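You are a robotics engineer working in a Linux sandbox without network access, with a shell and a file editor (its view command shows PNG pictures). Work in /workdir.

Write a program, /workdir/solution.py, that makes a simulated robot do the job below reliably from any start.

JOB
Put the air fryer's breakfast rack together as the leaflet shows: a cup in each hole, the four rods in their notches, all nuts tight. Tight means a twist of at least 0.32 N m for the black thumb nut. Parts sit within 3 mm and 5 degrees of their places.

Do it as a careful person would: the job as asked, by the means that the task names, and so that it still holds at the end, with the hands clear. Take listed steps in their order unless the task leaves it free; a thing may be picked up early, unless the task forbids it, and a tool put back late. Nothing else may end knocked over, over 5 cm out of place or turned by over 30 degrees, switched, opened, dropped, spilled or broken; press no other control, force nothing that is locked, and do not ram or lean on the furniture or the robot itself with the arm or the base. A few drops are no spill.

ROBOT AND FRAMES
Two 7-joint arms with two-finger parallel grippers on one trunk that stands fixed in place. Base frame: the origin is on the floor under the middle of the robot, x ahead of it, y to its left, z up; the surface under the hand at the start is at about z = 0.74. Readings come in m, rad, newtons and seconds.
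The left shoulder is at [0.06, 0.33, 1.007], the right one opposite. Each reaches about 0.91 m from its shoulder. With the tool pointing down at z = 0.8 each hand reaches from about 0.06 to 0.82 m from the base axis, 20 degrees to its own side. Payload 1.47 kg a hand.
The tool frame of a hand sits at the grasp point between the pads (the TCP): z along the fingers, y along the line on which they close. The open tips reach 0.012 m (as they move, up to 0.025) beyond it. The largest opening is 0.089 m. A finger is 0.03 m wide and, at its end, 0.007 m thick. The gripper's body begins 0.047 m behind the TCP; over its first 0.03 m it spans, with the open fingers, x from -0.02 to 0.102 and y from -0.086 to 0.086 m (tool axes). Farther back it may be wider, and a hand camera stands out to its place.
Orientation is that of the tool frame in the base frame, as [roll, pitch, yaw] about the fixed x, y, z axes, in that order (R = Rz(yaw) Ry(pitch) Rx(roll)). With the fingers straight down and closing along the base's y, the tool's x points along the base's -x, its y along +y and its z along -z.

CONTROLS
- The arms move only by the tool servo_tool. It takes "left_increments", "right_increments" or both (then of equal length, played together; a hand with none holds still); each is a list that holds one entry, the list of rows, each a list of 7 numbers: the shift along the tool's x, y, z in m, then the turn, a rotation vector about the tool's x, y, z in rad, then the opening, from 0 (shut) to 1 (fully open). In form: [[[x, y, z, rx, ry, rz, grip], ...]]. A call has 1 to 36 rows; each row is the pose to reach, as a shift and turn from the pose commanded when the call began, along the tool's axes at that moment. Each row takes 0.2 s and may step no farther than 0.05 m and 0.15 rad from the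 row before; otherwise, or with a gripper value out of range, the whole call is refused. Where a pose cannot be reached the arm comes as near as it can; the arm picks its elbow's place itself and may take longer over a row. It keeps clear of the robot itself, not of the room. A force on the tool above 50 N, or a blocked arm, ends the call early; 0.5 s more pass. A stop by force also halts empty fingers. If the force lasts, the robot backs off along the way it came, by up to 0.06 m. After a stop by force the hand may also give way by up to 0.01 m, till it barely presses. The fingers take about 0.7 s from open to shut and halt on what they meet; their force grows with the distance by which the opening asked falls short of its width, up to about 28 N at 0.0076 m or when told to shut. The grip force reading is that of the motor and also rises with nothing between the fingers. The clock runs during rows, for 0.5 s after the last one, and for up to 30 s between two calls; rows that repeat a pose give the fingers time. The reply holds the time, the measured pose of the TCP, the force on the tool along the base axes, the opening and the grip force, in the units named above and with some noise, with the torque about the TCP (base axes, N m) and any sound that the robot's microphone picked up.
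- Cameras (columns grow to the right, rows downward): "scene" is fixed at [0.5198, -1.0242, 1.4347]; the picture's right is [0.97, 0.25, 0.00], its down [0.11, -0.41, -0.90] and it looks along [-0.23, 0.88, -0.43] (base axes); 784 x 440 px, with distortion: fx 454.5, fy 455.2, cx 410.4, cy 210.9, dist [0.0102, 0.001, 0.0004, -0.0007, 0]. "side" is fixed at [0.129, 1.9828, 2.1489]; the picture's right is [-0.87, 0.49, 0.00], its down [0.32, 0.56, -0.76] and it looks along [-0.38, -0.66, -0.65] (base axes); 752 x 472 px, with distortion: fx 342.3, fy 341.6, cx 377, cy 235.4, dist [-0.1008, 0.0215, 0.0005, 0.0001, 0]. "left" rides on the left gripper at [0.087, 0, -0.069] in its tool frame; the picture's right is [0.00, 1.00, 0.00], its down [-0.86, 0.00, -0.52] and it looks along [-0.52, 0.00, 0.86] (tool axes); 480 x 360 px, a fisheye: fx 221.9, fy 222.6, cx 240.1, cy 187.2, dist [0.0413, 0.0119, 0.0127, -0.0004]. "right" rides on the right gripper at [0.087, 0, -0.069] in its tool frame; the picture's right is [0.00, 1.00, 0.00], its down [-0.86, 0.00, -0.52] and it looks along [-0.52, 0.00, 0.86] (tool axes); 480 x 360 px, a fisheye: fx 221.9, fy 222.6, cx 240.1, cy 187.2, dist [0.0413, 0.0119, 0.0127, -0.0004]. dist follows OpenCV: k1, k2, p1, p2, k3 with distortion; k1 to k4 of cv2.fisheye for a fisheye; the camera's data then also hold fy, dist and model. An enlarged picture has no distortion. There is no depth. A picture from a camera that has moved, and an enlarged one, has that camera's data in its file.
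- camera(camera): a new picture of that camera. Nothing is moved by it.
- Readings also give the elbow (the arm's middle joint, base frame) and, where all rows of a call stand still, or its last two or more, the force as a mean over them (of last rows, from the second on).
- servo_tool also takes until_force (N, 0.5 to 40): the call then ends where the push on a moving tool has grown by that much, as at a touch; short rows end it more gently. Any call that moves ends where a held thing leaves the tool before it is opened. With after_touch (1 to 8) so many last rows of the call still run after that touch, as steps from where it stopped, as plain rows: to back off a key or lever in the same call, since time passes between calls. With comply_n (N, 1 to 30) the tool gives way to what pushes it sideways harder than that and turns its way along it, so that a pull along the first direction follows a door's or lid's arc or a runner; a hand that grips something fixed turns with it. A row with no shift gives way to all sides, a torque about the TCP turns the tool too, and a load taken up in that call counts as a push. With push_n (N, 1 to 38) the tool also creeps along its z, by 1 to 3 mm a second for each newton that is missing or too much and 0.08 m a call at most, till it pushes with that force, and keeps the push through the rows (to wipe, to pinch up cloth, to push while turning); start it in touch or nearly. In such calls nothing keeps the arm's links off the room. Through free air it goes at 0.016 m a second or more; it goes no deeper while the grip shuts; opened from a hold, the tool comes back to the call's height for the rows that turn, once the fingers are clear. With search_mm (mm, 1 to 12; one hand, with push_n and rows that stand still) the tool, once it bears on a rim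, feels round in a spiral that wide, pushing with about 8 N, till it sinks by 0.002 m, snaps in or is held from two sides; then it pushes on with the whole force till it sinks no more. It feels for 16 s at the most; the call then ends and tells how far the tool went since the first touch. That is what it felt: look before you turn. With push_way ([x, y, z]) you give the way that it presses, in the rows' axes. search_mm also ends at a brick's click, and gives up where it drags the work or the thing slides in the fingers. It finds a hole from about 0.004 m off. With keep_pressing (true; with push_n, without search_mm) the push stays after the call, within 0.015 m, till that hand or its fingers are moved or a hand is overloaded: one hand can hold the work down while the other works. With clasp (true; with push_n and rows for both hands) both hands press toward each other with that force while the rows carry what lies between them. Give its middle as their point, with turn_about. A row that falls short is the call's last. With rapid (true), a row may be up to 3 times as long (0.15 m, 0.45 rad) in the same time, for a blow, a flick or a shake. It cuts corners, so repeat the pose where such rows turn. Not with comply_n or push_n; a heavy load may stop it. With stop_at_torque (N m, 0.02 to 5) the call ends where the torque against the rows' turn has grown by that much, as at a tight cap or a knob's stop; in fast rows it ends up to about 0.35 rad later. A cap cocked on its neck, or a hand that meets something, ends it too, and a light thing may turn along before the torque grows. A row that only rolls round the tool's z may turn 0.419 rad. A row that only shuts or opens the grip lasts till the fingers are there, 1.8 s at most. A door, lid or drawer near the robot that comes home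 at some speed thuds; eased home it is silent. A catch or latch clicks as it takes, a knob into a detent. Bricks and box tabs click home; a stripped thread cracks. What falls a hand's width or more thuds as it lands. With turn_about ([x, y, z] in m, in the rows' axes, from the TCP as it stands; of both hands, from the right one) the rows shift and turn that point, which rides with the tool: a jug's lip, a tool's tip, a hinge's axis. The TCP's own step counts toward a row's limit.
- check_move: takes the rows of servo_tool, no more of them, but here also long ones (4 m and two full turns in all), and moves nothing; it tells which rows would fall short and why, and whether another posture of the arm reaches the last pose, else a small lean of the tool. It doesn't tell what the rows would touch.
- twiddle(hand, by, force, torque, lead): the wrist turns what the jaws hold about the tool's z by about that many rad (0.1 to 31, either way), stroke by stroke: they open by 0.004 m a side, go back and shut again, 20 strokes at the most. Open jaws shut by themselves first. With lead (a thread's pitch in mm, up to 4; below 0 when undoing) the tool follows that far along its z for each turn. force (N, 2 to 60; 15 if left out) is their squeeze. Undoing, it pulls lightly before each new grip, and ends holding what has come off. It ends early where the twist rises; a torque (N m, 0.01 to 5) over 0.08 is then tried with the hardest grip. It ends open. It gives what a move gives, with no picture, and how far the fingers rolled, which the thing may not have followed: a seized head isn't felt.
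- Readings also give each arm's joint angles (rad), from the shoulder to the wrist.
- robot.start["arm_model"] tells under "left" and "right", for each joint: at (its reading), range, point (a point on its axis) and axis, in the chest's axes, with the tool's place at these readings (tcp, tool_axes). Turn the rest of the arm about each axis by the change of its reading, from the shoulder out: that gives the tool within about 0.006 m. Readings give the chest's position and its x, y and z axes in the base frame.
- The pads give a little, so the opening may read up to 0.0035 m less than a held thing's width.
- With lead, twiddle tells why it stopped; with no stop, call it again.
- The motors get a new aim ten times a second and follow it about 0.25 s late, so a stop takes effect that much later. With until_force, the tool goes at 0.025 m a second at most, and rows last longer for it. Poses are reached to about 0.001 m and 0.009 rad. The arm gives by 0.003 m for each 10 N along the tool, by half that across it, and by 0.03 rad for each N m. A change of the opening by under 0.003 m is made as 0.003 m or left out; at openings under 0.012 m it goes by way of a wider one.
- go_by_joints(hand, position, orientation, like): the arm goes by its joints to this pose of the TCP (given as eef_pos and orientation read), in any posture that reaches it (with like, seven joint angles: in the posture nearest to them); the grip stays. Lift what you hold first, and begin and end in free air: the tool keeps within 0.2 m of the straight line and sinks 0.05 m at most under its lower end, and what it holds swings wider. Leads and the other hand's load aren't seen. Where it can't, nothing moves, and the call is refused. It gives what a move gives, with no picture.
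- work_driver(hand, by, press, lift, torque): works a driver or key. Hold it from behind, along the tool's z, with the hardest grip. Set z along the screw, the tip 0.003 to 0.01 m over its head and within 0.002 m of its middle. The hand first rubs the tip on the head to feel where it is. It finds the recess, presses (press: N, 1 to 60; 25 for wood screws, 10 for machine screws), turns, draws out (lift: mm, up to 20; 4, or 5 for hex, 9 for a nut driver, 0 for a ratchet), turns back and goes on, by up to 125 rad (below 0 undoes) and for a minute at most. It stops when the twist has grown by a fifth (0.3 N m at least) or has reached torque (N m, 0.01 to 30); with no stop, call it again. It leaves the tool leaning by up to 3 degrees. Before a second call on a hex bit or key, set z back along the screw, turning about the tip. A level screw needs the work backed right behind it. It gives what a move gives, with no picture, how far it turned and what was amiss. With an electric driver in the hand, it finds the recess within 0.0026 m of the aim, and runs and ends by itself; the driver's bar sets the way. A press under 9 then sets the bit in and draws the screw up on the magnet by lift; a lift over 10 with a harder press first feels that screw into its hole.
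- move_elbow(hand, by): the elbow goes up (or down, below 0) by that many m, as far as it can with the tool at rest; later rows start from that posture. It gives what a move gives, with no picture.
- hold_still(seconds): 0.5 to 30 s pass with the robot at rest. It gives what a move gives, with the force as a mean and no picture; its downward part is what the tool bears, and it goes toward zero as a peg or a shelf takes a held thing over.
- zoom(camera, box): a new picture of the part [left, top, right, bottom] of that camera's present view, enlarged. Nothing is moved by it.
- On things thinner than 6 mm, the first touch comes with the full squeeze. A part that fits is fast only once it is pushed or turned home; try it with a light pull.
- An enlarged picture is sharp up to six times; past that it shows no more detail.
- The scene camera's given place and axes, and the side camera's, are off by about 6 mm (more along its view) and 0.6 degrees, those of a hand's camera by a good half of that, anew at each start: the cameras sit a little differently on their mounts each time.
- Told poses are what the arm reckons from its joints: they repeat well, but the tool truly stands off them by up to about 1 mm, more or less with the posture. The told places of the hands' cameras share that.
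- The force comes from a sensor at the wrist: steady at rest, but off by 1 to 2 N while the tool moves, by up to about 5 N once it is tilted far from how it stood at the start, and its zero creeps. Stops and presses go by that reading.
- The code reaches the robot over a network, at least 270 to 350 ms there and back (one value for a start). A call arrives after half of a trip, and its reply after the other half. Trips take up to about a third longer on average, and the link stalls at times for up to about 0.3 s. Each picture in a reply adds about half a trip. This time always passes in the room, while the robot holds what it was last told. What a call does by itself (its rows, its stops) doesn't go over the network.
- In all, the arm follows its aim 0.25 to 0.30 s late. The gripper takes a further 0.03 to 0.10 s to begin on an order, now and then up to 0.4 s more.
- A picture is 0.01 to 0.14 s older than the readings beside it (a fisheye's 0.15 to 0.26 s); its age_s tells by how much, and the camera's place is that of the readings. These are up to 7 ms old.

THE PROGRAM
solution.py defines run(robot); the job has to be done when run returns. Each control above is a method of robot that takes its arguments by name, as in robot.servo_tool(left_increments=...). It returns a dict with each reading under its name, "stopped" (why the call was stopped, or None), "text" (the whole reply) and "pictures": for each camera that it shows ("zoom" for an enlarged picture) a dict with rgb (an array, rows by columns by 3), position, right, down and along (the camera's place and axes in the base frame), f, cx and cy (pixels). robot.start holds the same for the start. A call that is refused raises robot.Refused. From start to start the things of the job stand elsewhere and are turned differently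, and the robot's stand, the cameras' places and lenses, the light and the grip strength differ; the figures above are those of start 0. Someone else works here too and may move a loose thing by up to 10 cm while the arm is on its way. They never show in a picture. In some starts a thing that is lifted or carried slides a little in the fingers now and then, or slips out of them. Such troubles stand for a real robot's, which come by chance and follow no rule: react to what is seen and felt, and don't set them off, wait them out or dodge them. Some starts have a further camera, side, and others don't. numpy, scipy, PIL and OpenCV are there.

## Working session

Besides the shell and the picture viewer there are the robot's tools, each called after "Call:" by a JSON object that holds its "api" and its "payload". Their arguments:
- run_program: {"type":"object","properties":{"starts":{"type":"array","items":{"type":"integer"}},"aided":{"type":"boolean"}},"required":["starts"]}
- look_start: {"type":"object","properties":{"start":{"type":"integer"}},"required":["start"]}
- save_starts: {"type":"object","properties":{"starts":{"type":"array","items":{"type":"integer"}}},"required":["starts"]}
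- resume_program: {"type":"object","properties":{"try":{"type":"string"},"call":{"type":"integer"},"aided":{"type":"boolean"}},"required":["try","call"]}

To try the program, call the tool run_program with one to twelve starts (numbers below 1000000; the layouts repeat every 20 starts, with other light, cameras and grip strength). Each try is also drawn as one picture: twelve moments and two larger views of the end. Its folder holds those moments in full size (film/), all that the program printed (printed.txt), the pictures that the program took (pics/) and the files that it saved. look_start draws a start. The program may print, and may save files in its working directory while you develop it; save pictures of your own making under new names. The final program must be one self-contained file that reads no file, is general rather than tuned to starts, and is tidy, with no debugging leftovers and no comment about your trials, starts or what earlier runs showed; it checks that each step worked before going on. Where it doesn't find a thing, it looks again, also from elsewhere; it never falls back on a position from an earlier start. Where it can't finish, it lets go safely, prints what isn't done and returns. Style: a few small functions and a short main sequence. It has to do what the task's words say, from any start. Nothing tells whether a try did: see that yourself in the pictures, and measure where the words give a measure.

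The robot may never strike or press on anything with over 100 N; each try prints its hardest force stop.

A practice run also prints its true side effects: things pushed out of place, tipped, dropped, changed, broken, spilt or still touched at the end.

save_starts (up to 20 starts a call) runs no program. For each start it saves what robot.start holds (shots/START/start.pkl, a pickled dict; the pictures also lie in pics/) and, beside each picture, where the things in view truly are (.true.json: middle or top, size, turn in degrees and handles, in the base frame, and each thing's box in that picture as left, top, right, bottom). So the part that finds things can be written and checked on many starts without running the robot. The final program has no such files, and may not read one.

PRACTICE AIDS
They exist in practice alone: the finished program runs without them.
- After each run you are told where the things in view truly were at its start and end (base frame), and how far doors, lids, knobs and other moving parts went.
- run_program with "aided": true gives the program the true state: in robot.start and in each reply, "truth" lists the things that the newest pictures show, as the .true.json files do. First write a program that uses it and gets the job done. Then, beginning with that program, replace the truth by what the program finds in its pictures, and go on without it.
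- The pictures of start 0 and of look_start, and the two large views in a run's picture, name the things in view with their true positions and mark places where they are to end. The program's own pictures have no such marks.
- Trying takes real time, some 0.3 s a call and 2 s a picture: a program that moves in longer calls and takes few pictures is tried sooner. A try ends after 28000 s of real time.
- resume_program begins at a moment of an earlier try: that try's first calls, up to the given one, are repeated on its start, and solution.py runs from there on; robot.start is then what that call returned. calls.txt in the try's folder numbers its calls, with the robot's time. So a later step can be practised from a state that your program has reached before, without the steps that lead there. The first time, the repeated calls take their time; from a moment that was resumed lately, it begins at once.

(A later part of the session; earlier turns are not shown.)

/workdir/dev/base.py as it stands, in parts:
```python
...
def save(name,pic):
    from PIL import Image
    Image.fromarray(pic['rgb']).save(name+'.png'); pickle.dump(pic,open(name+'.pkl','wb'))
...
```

```bash
cd /workdir && cmp solution.py dev/final_058.py && echo same && ls runs | tail -15 && ls runs/058_start81 && for s in 76 77 78 80 81 82 83 84 85 86 87 99; do echo "== $s"; cat runs/058_start$s/printed.txt | head -20; done
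```

```text
same
057_start74
057_start75
057_start79
058_start76
058_start77
058_start78
058_start80
058_start81
058_start82
058_start83
058_start84
058_start85
058_start86
058_start87
058_start99
calls.txt
film
film.png
pics
printed.txt
solution.py
== 76
== 77
== 78
Attempt 1: the fingers missed the egg cup
== 80
== 81
Attempt 1: the fingers met something on the way to the egg cup
== 82
Attempt 1: the fingers missed the egg cup
== 83
== 84
Attempt 1: the fingers missed the egg cup
Attempt 1: stopped in row 3 (right hand): the held thing left the tool; the commanded pose is now the measured one
== 85
== 86
Attempt 1: the fingers missed the egg cup
== 87
Attempt 1: the fingers missed the egg cup
== 99
```

View /workdir/runs/058_start81/film.png

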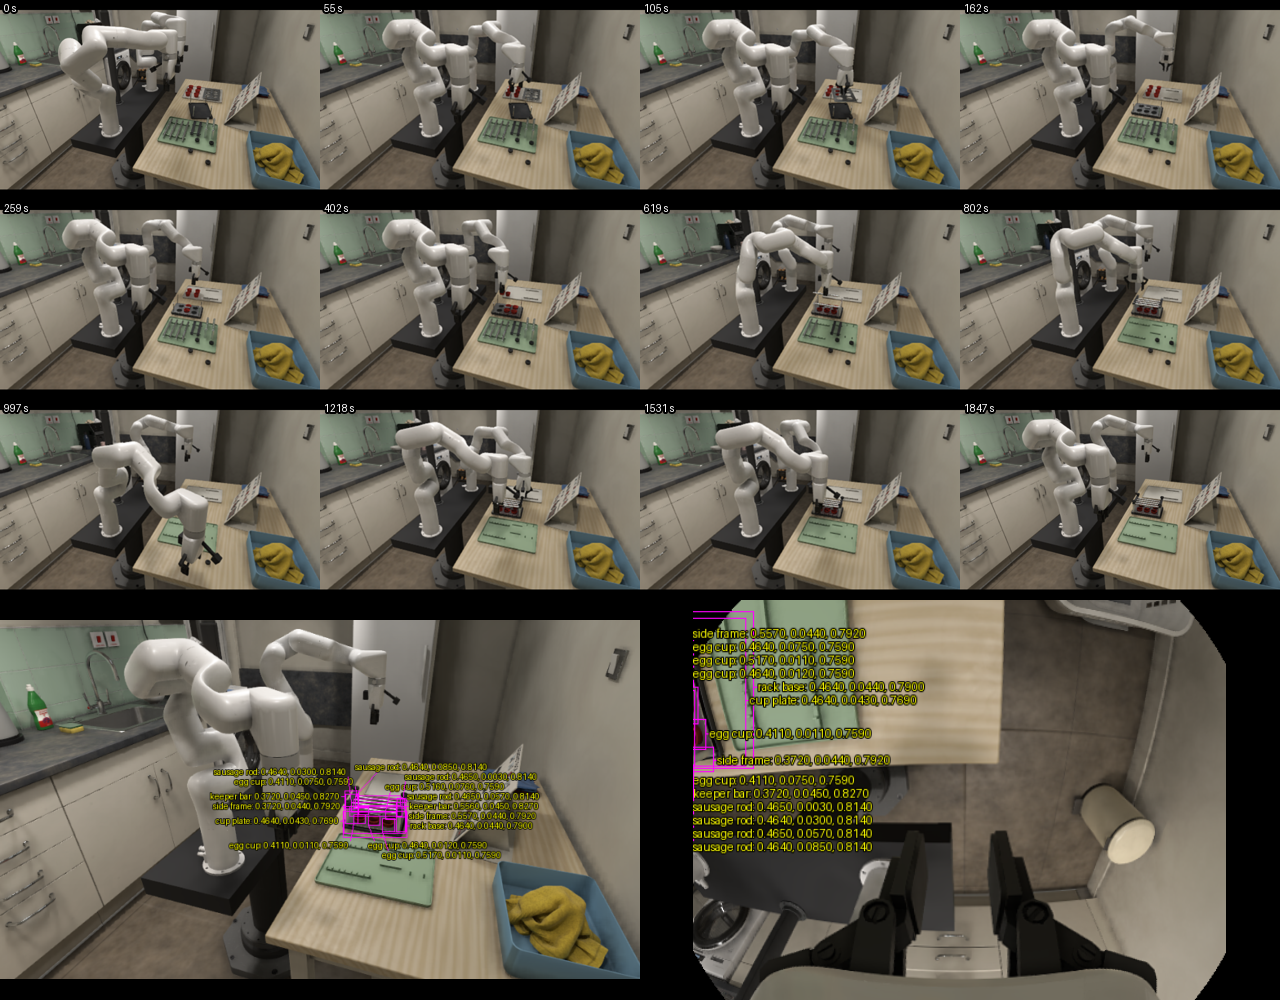

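View /workdir/runs/058_start84/film.png

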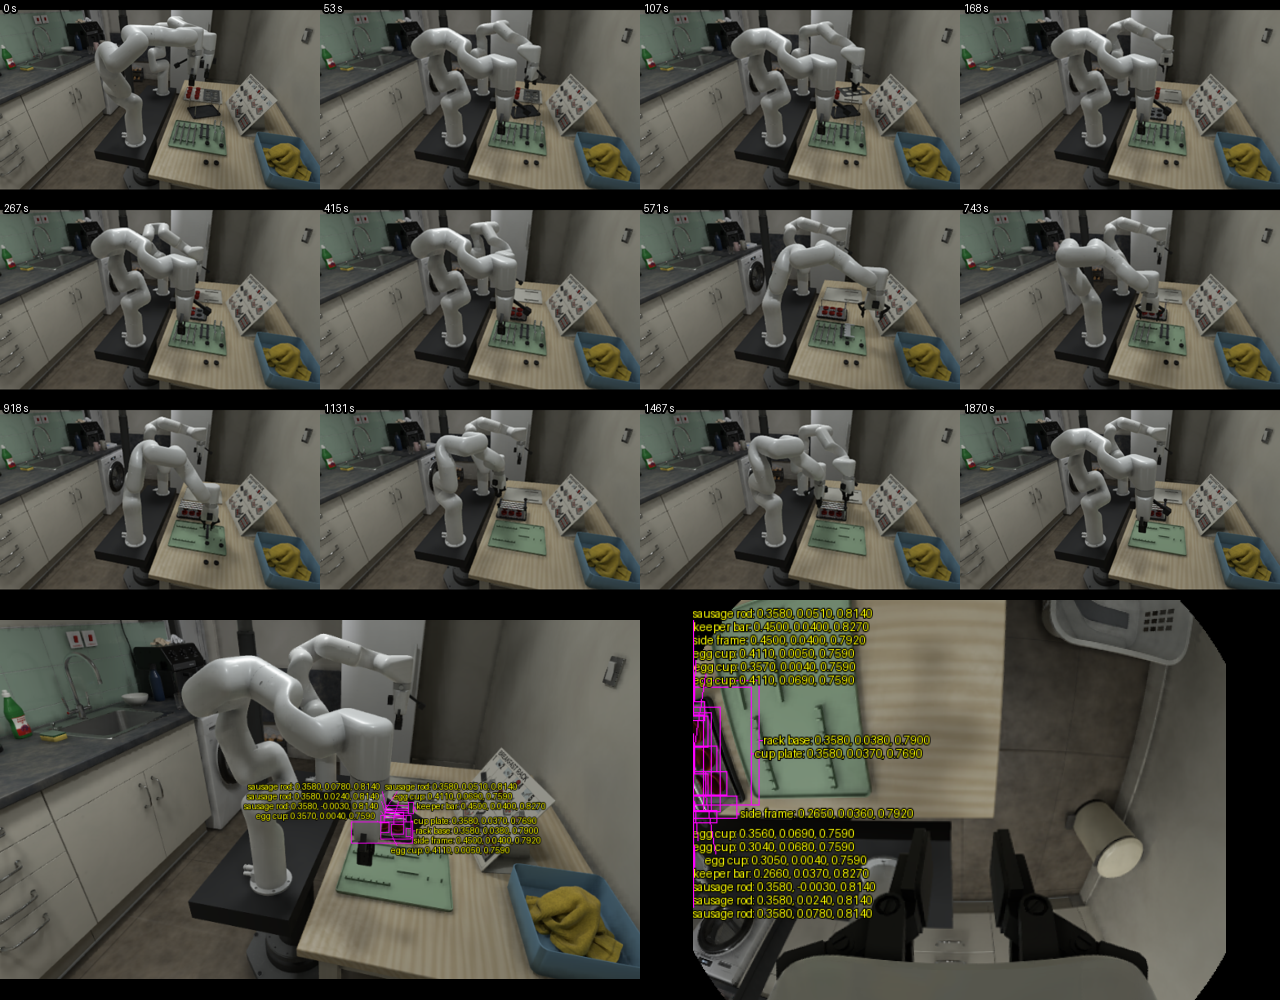

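```bash
cd /workdir && ls runs/058_start81/film && ls runs/058_start81/pics | tail -8 && tail -30 runs/058_start81/calls.txt | cut -c1-260
```

```text
00_0s.png
01_55s.png
02_105s.png
03_162s.png
04_259s.png
05_402s.png
06_619s.png
07_802s.png
08_997s.png
09_1218s.png
10_1531s.png
11_1847s.png
861_zoom.json
861_zoom.png
878_zoom.json
878_zoom.png
895_zoom.json
895_zoom.png
903_zoom.json
903_zoom.png
888 1804.1 s servo_tool
889 1805.4 s servo_tool
890 1806.6 s servo_tool
891 1807.9 s servo_tool
892 1809.1 s servo_tool
893 1810.3 s servo_tool
894 1811.6 s servo_tool
895 1812.8 s servo_tool
896 1814.3 s servo_tool
897 1815.5 s servo_tool
898 1816.7 s servo_tool
899 1818.0 s servo_tool
900 1819.2 s servo_tool
901 1820.5 s servo_tool
902 1821.7 s servo_tool
903 1823.0 s servo_tool
904 1824.2 s servo_tool
905 1825.2 s servo_tool
906 1826.7 s servo_tool
907 1828.1 s servo_tool
908 1830.0 s servo_tool
909 1831.4 s servo_tool
910 1833.2 s servo_tool
911 1834.5 s servo_tool
912 1838.0 s go_by_joints
913 1839.2 s servo_tool
914 1841.1 s servo_tool
915 1842.3 s servo_tool
916 1845.6 s go_by_joints
917 1846.9 s servo_tool
```

```bash
cd /workdir && cat > /tmp/mont.py <<'E'
import glob,os
from PIL import Image, ImageDraw
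ss=[76,77,78,80,81,82,83,84,85,86,87,99]
W,H=400,300
M=Image.new('RGB',(W*4,H*3))
for i,s in enumerate(ss):
    fs=sorted(glob.glob(f'runs/058_start{s}/pics/*.png'),key=lambda f:int(os.path.basename(f).split('_')[0]))
    print(s,[os.path.basename(f) for f in fs[-4:]],Image.open(fs[-1]).size)
    im=Image.open(fs[-1]).convert('RGB'); im.thumbnail((W,H))
    ImageDraw.Draw(im).text((4,4),str(s),fill=(255,255,0))
    M.paste(im,(W*(i%4),H*(i//4)))
M.save('/tmp/last058.png')
M=Image.new('RGB',(W*4,H*3))
for i,s in enumerate(ss):
    f=sorted(glob.glob(f'runs/058_start{s}/film/*.png'))[-1]
    im=Image.open(f).convert('RGB'); w,h=im.size
    im=im.crop((int(w*.42),int(h*.35),int(w*.75),int(h*.35)+int(w*.33*.75))).resize((W,H),Image.LANCZOS)
    ImageDraw.Draw(im).text((4,4),str(s),fill=(255,255,0))
    M.paste(im,(W*(i%4),H*(i//4)))
M.save('/tmp/end058.png')
E
python3 /tmp/mont.py; sed -n '/^def run(/,$p' solution.py; grep -n "def " solution.py | wc -l
```

```text
76 ['796_zoom.png', '813_zoom.png', '831_zoom.png', '839_zoom.png'] (480, 480)
77 ['780_zoom.png', '797_zoom.png', '814_zoom.png', '822_zoom.png'] (480, 480)
78 ['812_zoom.png', '830_zoom.png', '847_zoom.png', '856_zoom.png'] (480, 480)
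80 ['776_zoom.png', '793_zoom.png', '811_zoom.png', '819_zoom.png'] (480, 480)
81 ['861_zoom.png', '878_zoom.png', '895_zoom.png', '903_zoom.png'] (480, 480)
82 ['805_zoom.png', '822_zoom.png', '839_zoom.png', '847_zoom.png'] (480, 480)
83 ['786_zoom.png', '803_zoom.png', '821_zoom.png', '829_zoom.png'] (480, 480)
84 ['873_zoom.png', '890_zoom.png', '907_zoom.png', '915_zoom.png'] (480, 480)
85 ['804_zoom.png', '821_zoom.png', '838_zoom.png', '846_zoom.png'] (480, 480)
86 ['805_zoom.png', '822_zoom.png', '839_zoom.png', '847_zoom.png'] (480, 480)
87 ['805_zoom.png', '822_zoom.png', '840_zoom.png', '848_zoom.png'] (480, 480)
99 ['804_zoom.png', '821_zoom.png', '838_zoom.png', '846_zoom.png'] (480, 480)
def run(robot):
    rack = Rack((Arm(robot, "left"), Arm(robot, "right")))
    try:
        for arm in reversed(rack.arms):
            persist(rack, get_bearings, arm, rack, attempts=3)
        assemble(rack)
    except Trouble:
        missing = [kind.name for kind, _ in LEAFLET[len(rack.parts):]]
        print("Not done:", ", ".join([*missing, "tightening the nuts"]))
    for arm in rack.arms:
        with suppress(Trouble):
            persist(rack, withdraw, arm, rack, attempts=3)
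124
```

View /tmp/last058.png

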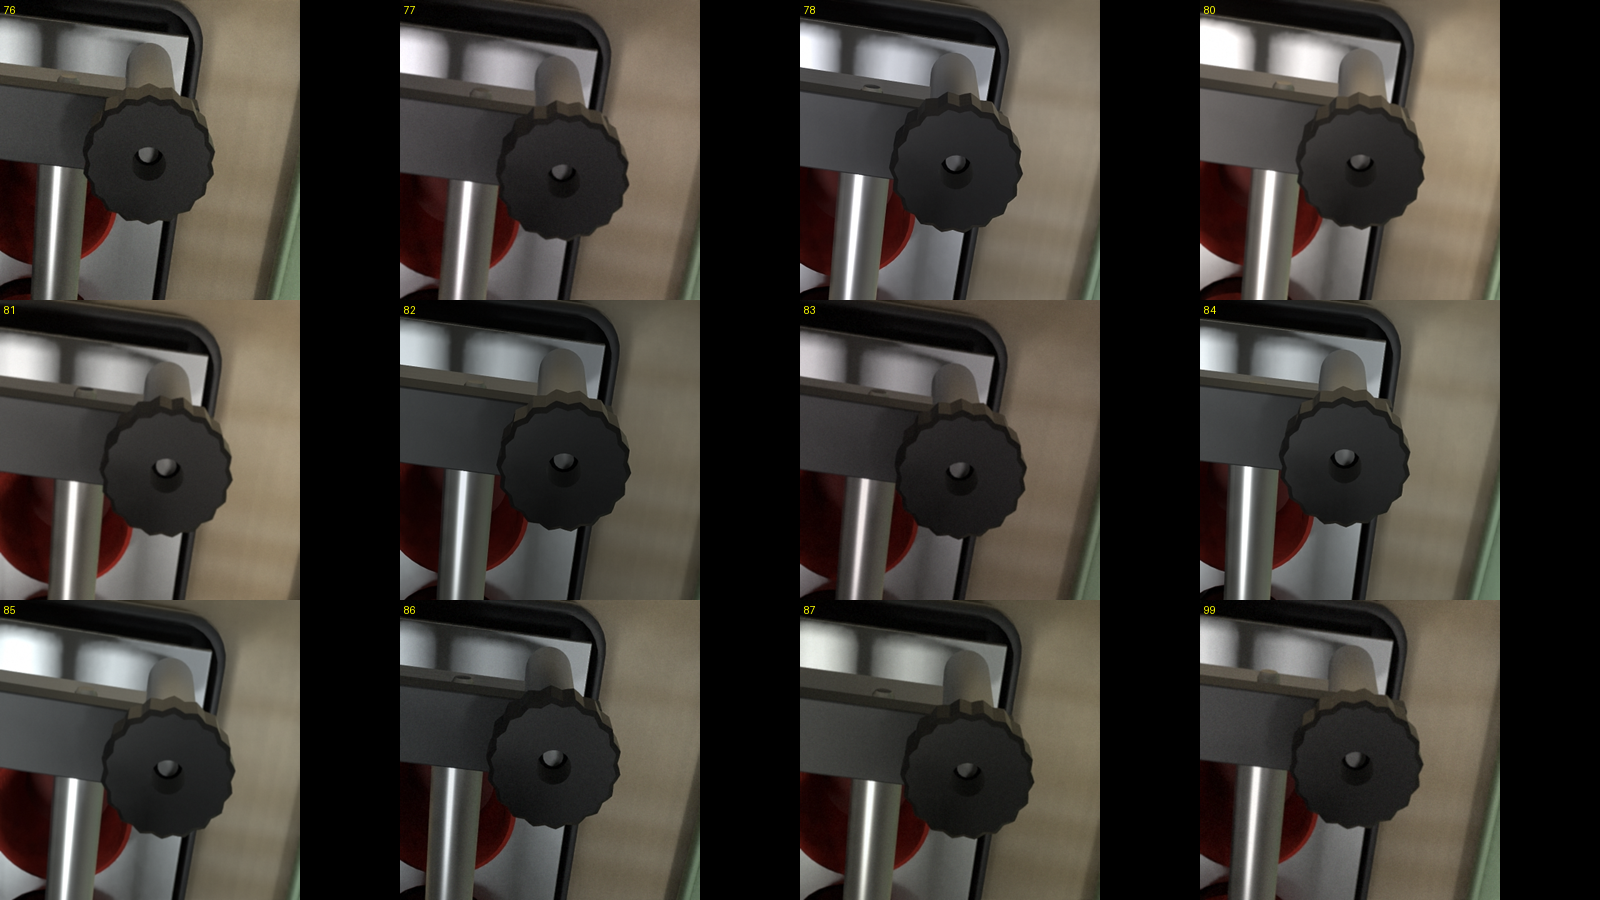

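View /tmp/end058.png

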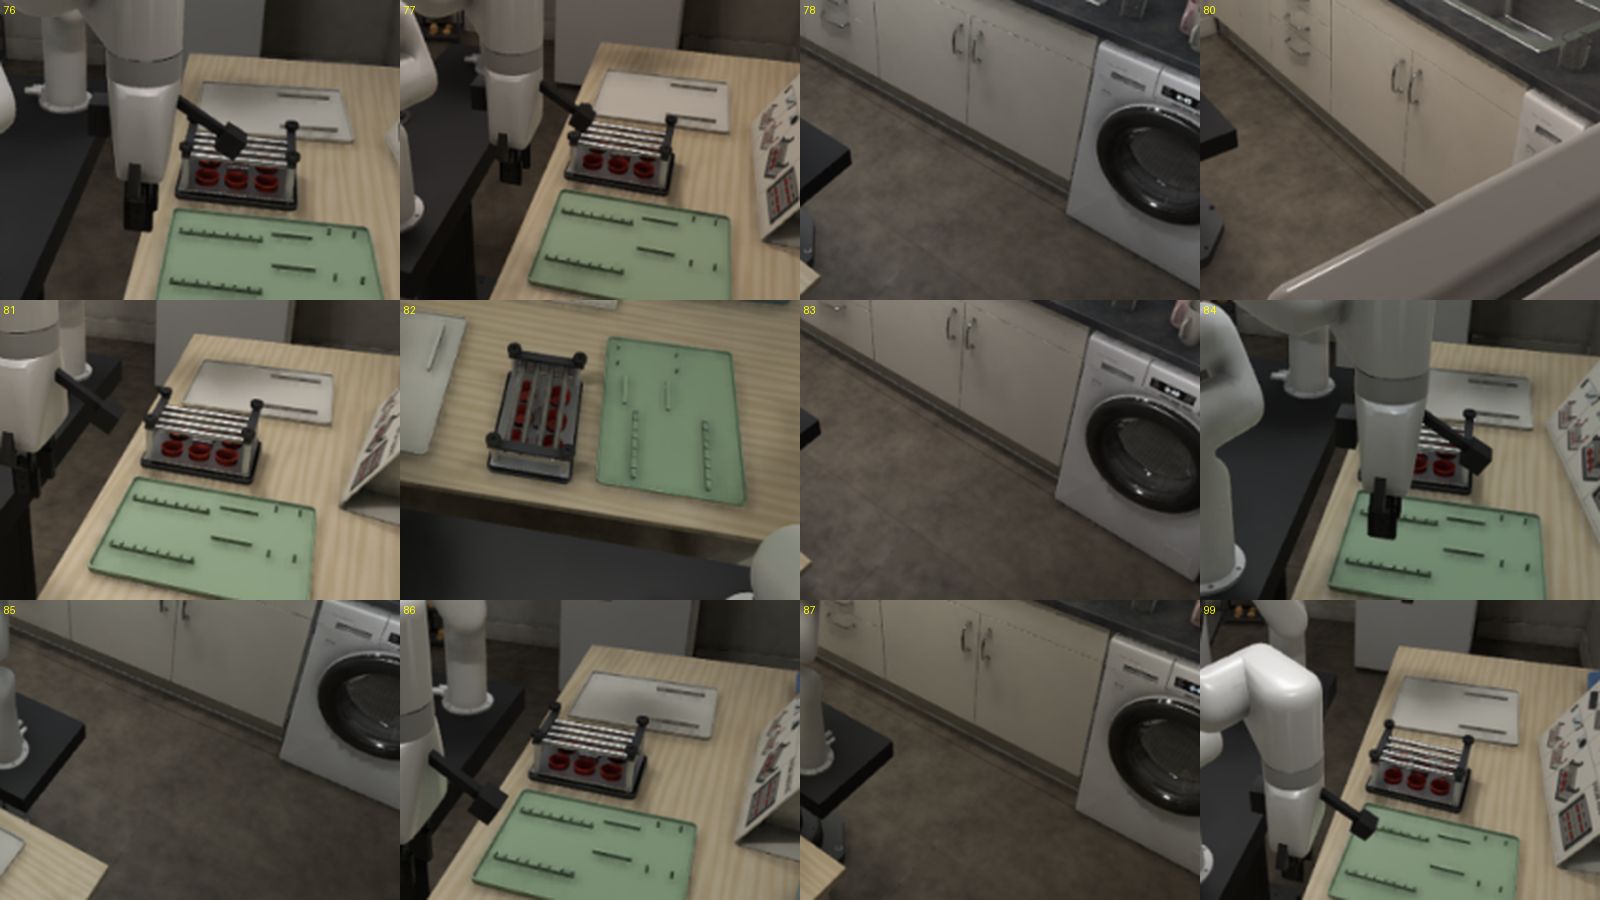

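```bash
cd /workdir && cat > /tmp/mont2.py <<'E'
import glob,os
from PIL import Image, ImageDraw
M=Image.new('RGB',(1600,1350))
for i,s in enumerate([78,80,82,83,85,87]):
    f=sorted(glob.glob(f'runs/058_start{s}/film/*.png'))[-1]
    im=Image.open(f).convert('RGB'); print(s,im.size)
    im.thumbnail((800,450)); ImageDraw.Draw(im).text((4,4),str(s),fill=(255,255,0))
    M.paste(im,(800*(i%2),450*(i//2)))
M.save('/tmp/end058b.png')
ss=[76,77,78,80,81,82,83,84,85,86,87,99]
for s in ss:
    fs=sorted(glob.glob(f'runs/058_start{s}/pics/*.png'),key=lambda f:int(os.path.basename(f).split('_')[0]))
    print(s,[os.path.basename(f).replace('_zoom.png','') for f in fs[-12:]])
fs=sorted(glob.glob(f'runs/058_start82/pics/*.png'),key=lambda f:int(os.path.basename(f).split('_')[0]))[-12:]
M=Image.new('RGB',(1280,960))
for i,f in enumerate(fs):
    im=Image.open(f).convert('RGB'); im.thumbnail((320,320)); ImageDraw.Draw(im).text((4,4),os.path.basename(f),fill=(255,255,0))
    M.paste(im,(320*(i%4),320*(i//4)))
M.save('/tmp/n82.png')
E
python3 /tmp/mont2.py; grep -n "def tighten" -A45 solution.py | head -120; sed -n '/^def assemble/,/^def run/p' solution.py
```

```text
78 (640, 400)
80 (640, 400)
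82 (640, 400)
83 (640, 400)
85 (640, 400)
87 (640, 400)
76 ['665', '666', '667', '679', '684', '703', '720', '729', '796', '813', '831', '839']
77 ['660', '661', '662', '672', '677', '695', '713', '721', '780', '797', '814', '822']
78 ['670', '671', '672', '682', '687', '705', '723', '732', '812', '830', '847', '856']
80 ['658', '659', '660', '671', '676', '694', '712', '720', '776', '793', '811', '819']
81 ['731', '732', '733', '743', '748', '766', '783', '792', '861', '878', '895', '903']
82 ['670', '671', '672', '682', '687', '705', '722', '731', '805', '822', '839', '847']
83 ['666', '667', '668', '679', '684', '702', '720', '728', '786', '803', '821', '829']
84 ['755', '756', '757', '767', '772', '789', '807', '815', '873', '890', '907', '915']
85 ['664', '665', '666', '678', '683', '701', '718', '727', '804', '821', '838', '846']
86 ['667', '668', '669', '679', '684', '702', '719', '728', '805', '822', '839', '847']
87 ['678', '679', '680', '694', '699', '717', '734', '743', '805', '822', '840', '848']
99 ['669', '670', '671', '683', '688', '706', '723', '732', '804', '821', '838', '846']
1183:def tighten(arm):
1184-    """Turns the gripped nut in small steps, stroke by stroke, till it bears a lasting twist."""
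1185-    start, best = arm.aim, 0.0
1186-    for stroke in range(8):
1187-        arm.jaws(NUT.room)
1188-        arm.go(start, rest=2)
1189-        zero, twists = arm.torque[2], []
1190-        arm.jaws(0)
1191-        while len(twists) < 36 and best < 0.4:
1192-            arm.go(arm.aim @ pose(yaw=-0.045), rest=1)
1193-            twists.append(arm.torque[2] - zero)
1194-            best = max(best, sum(twists[-6:]) / 6)
1195-        if best >= (0.4 if stroke < 2 else 0.34):
1196-            arm.go(arm.aim @ pose(yaw=0.012))
1197-            return
1198-    raise Trouble(f"a nut takes no more than {best:.2f} N m")
1199-
1200-
1201:def tighten_pair(rack, posts):
1202-    """Screws two opposite nuts down and tightens them; each hand then holds the rack for the other."""
1203-    posts = sorted(posts, key=lambda post: -apply(rack.pose, (*post, 0))[1])
1204-    for arm, post in zip(rack.arms, posts):
1205-        stand_by(rack.other(arm), rack)
1206-        run_down(arm, rack, post)
1207-    stand_by(rack.arms[1], rack)
1208-    for arm, post in zip(rack.arms, posts):
1209-        take_nut(arm, rack, post, NUT_TOP)
1210-    for arm in rack.arms:
1211-        tighten(arm)
1212-    for arm in rack.arms:
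1213-        let_go(arm, NUT)
1214-
1215-
1216-# ---------------------------------------------------------------- the job
1217-
1218-LEAFLET = [(PLATE, pose(z=PLATE_TOP))]
1219-LEAFLET += [(CUP, pose(x, y, CUP_TOP, np.pi * (x > 0) if x else np.pi / 2)) for x, y in CUP_HOLES]
1220-LEAFLET += [(FRAME, pose(x, 0, FRAME_TOP, np.pi / 2)) for x in (POST_X, -POST_X)]
1221-LEAFLET += [(ROD, pose(0, y, ROD_AXIS)) for y in NOTCHES]
1222-LEAFLET += [(KEEPER, pose(x, 0, KEEPER_TOP, np.pi / 2)) for x in (POST_X, -POST_X)]
1223-LEAFLET += [(NUT, pose(x, y, NUT_LOOSE)) for x, y in POSTS]
1224-
1225-
1226-def back_off(arm):
1227-    """Lifts a hand clear. It first lets go of anything but a part that it carries."""
1228-    if arm.grip is None and arm.opening < arm.gap - 0.001:
1229-        arm.jaws(arm.gap + 0.008)
1230-    if arm.aim[2, 3] < TRAVEL - 0.002:
1231-        arm.go(arm.aim @ pose(z=0.02), step=0.005)
1232-        arm.go(arm.reachable(raised(arm.aim)), step=0.02)
1233-
1234-
1235-def regroup(rack, trouble):
1236-    """Lifts the hands after a trouble, and lets a free one look for the rack if that is lost."""
1237-    for arm in rack.arms:
1238-        back_off(arm)
1239-    if isinstance(trouble, RackLost):
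1240-        arm = min(rack.arms, key=lambda arm: arm.grip is not None)
1241-        park(rack.other(arm))
1242-        find_rack(arm, rack)
1243-        park(arm)
1244-
1245-
1246-def persist(rack, step, *details, attempts=10):
def assemble(rack):
    for kind, seat in LEAFLET[len(rack.parts):]:
        persist(rack, add_part, rack, kind, seat)
        if kind is PLATE:
            persist(rack, draw_near, rack.arms[0], rack)
    for posts in (POSTS[:2], POSTS[2:]):
        persist(rack, tighten_pair, rack, posts, attempts=4)


def withdraw(arm, rack):
    """Puts back what a hand still carries and takes it out of the way."""
    back_off(arm)
    if arm.grip is not None:
        put_back(arm, LEAFLET[len(rack.parts)][0])
    park(arm)


def run(robot):
```

View /tmp/end058b.png

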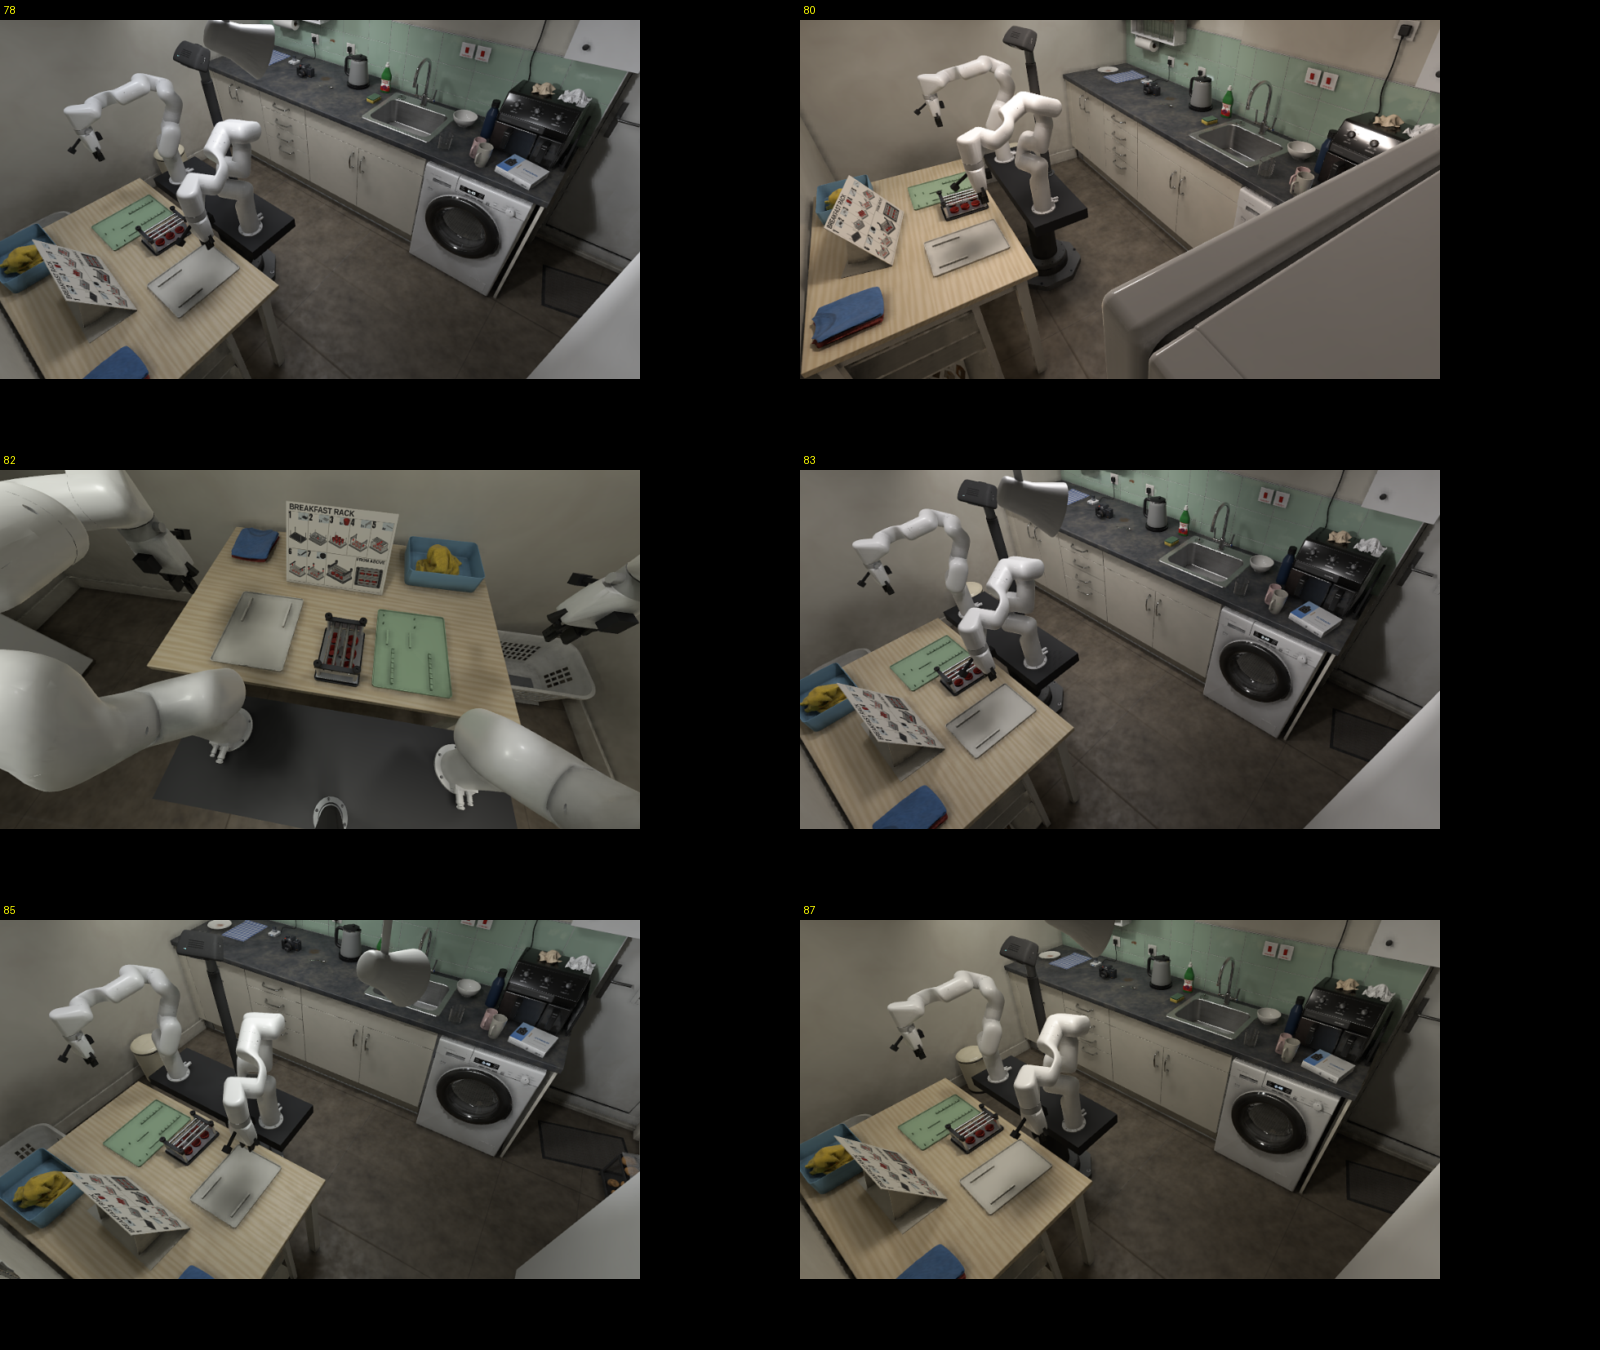

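View /tmp/n82.png

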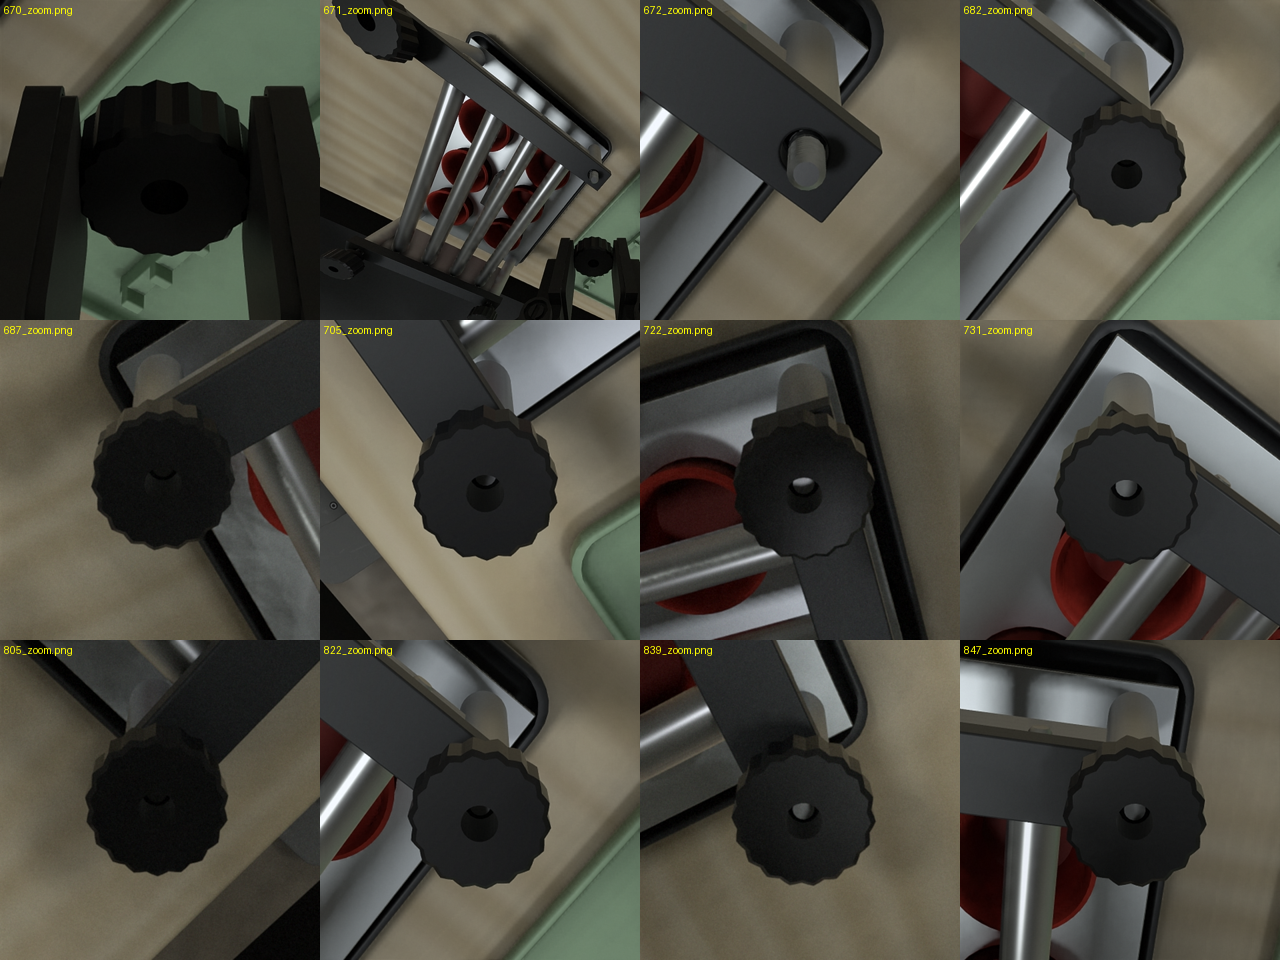

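```bash
cd /workdir && python3 - <<'E'
import glob
from PIL import Image, ImageDraw
fs=sorted(glob.glob('runs/058_start82/film/*.png')); print(fs)
M=Image.new('RGB',(1500,700))
for i,f in enumerate([fs[-4],fs[-2],fs[-1]]):
    im=Image.open(f).convert('RGB').crop((305,150,380,255)).resize((500,700),Image.BICUBIC).point(lambda v:int(255*(v/255)**0.55))
    ImageDraw.Draw(im).text((4,4),f,fill=(255,255,0)); M.paste(im,(500*i,0))
M.save('/tmp/z82.png')
E
```

```text
['runs/058_start82/film/00_0s.png', 'runs/058_start82/film/01_56s.png', 'runs/058_start82/film/02_98s.png', 'runs/058_start82/film/03_178s.png', 'runs/058_start82/film/04_281s.png', 'runs/058_start82/film/05_395s.png', 'runs/058_start82/film/06_602s.png', 'runs/058_start82/film/07_785s.png', 'runs/058_start82/film/08_967s.png', 'runs/058_start82/film/09_1235s.png', 'runs/058_start82/film/10_1487s.png', 'runs/058_start82/film/11_1800s.png']
```

View /tmp/z82.png

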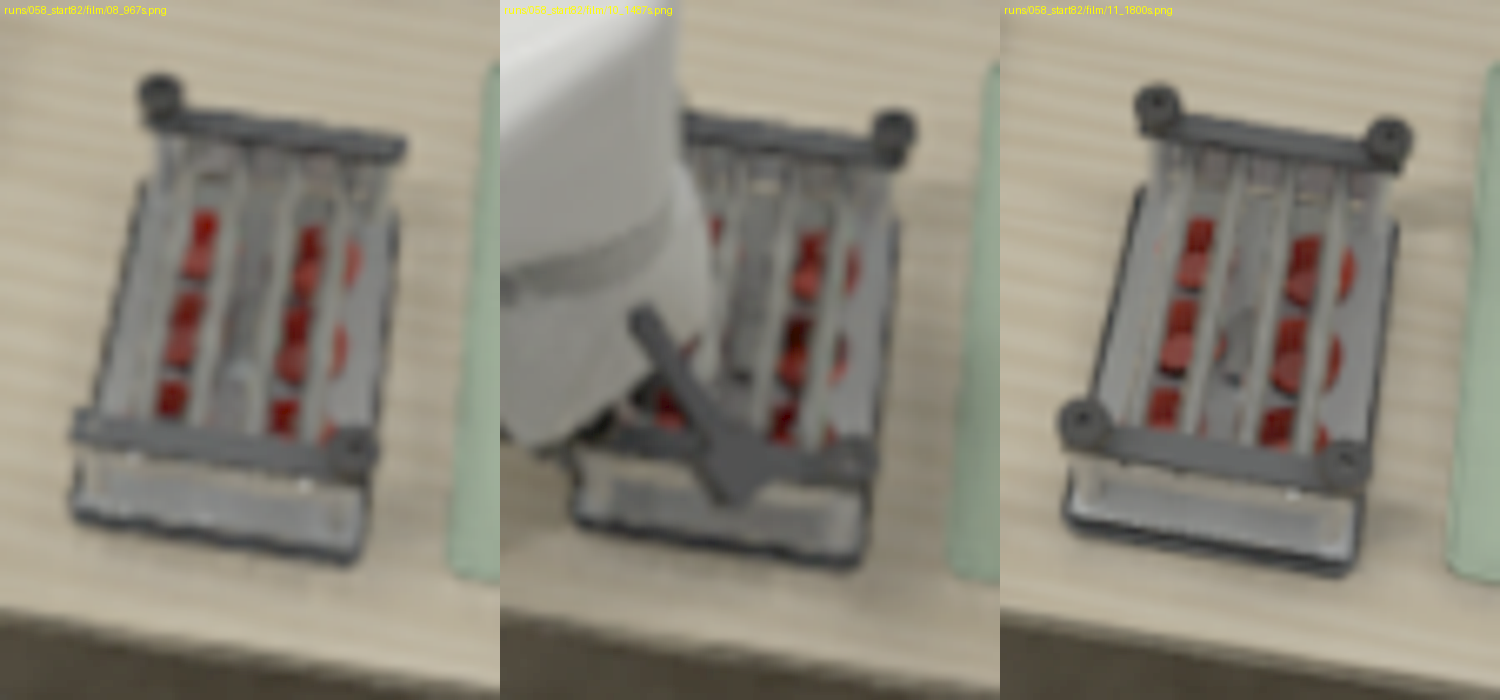

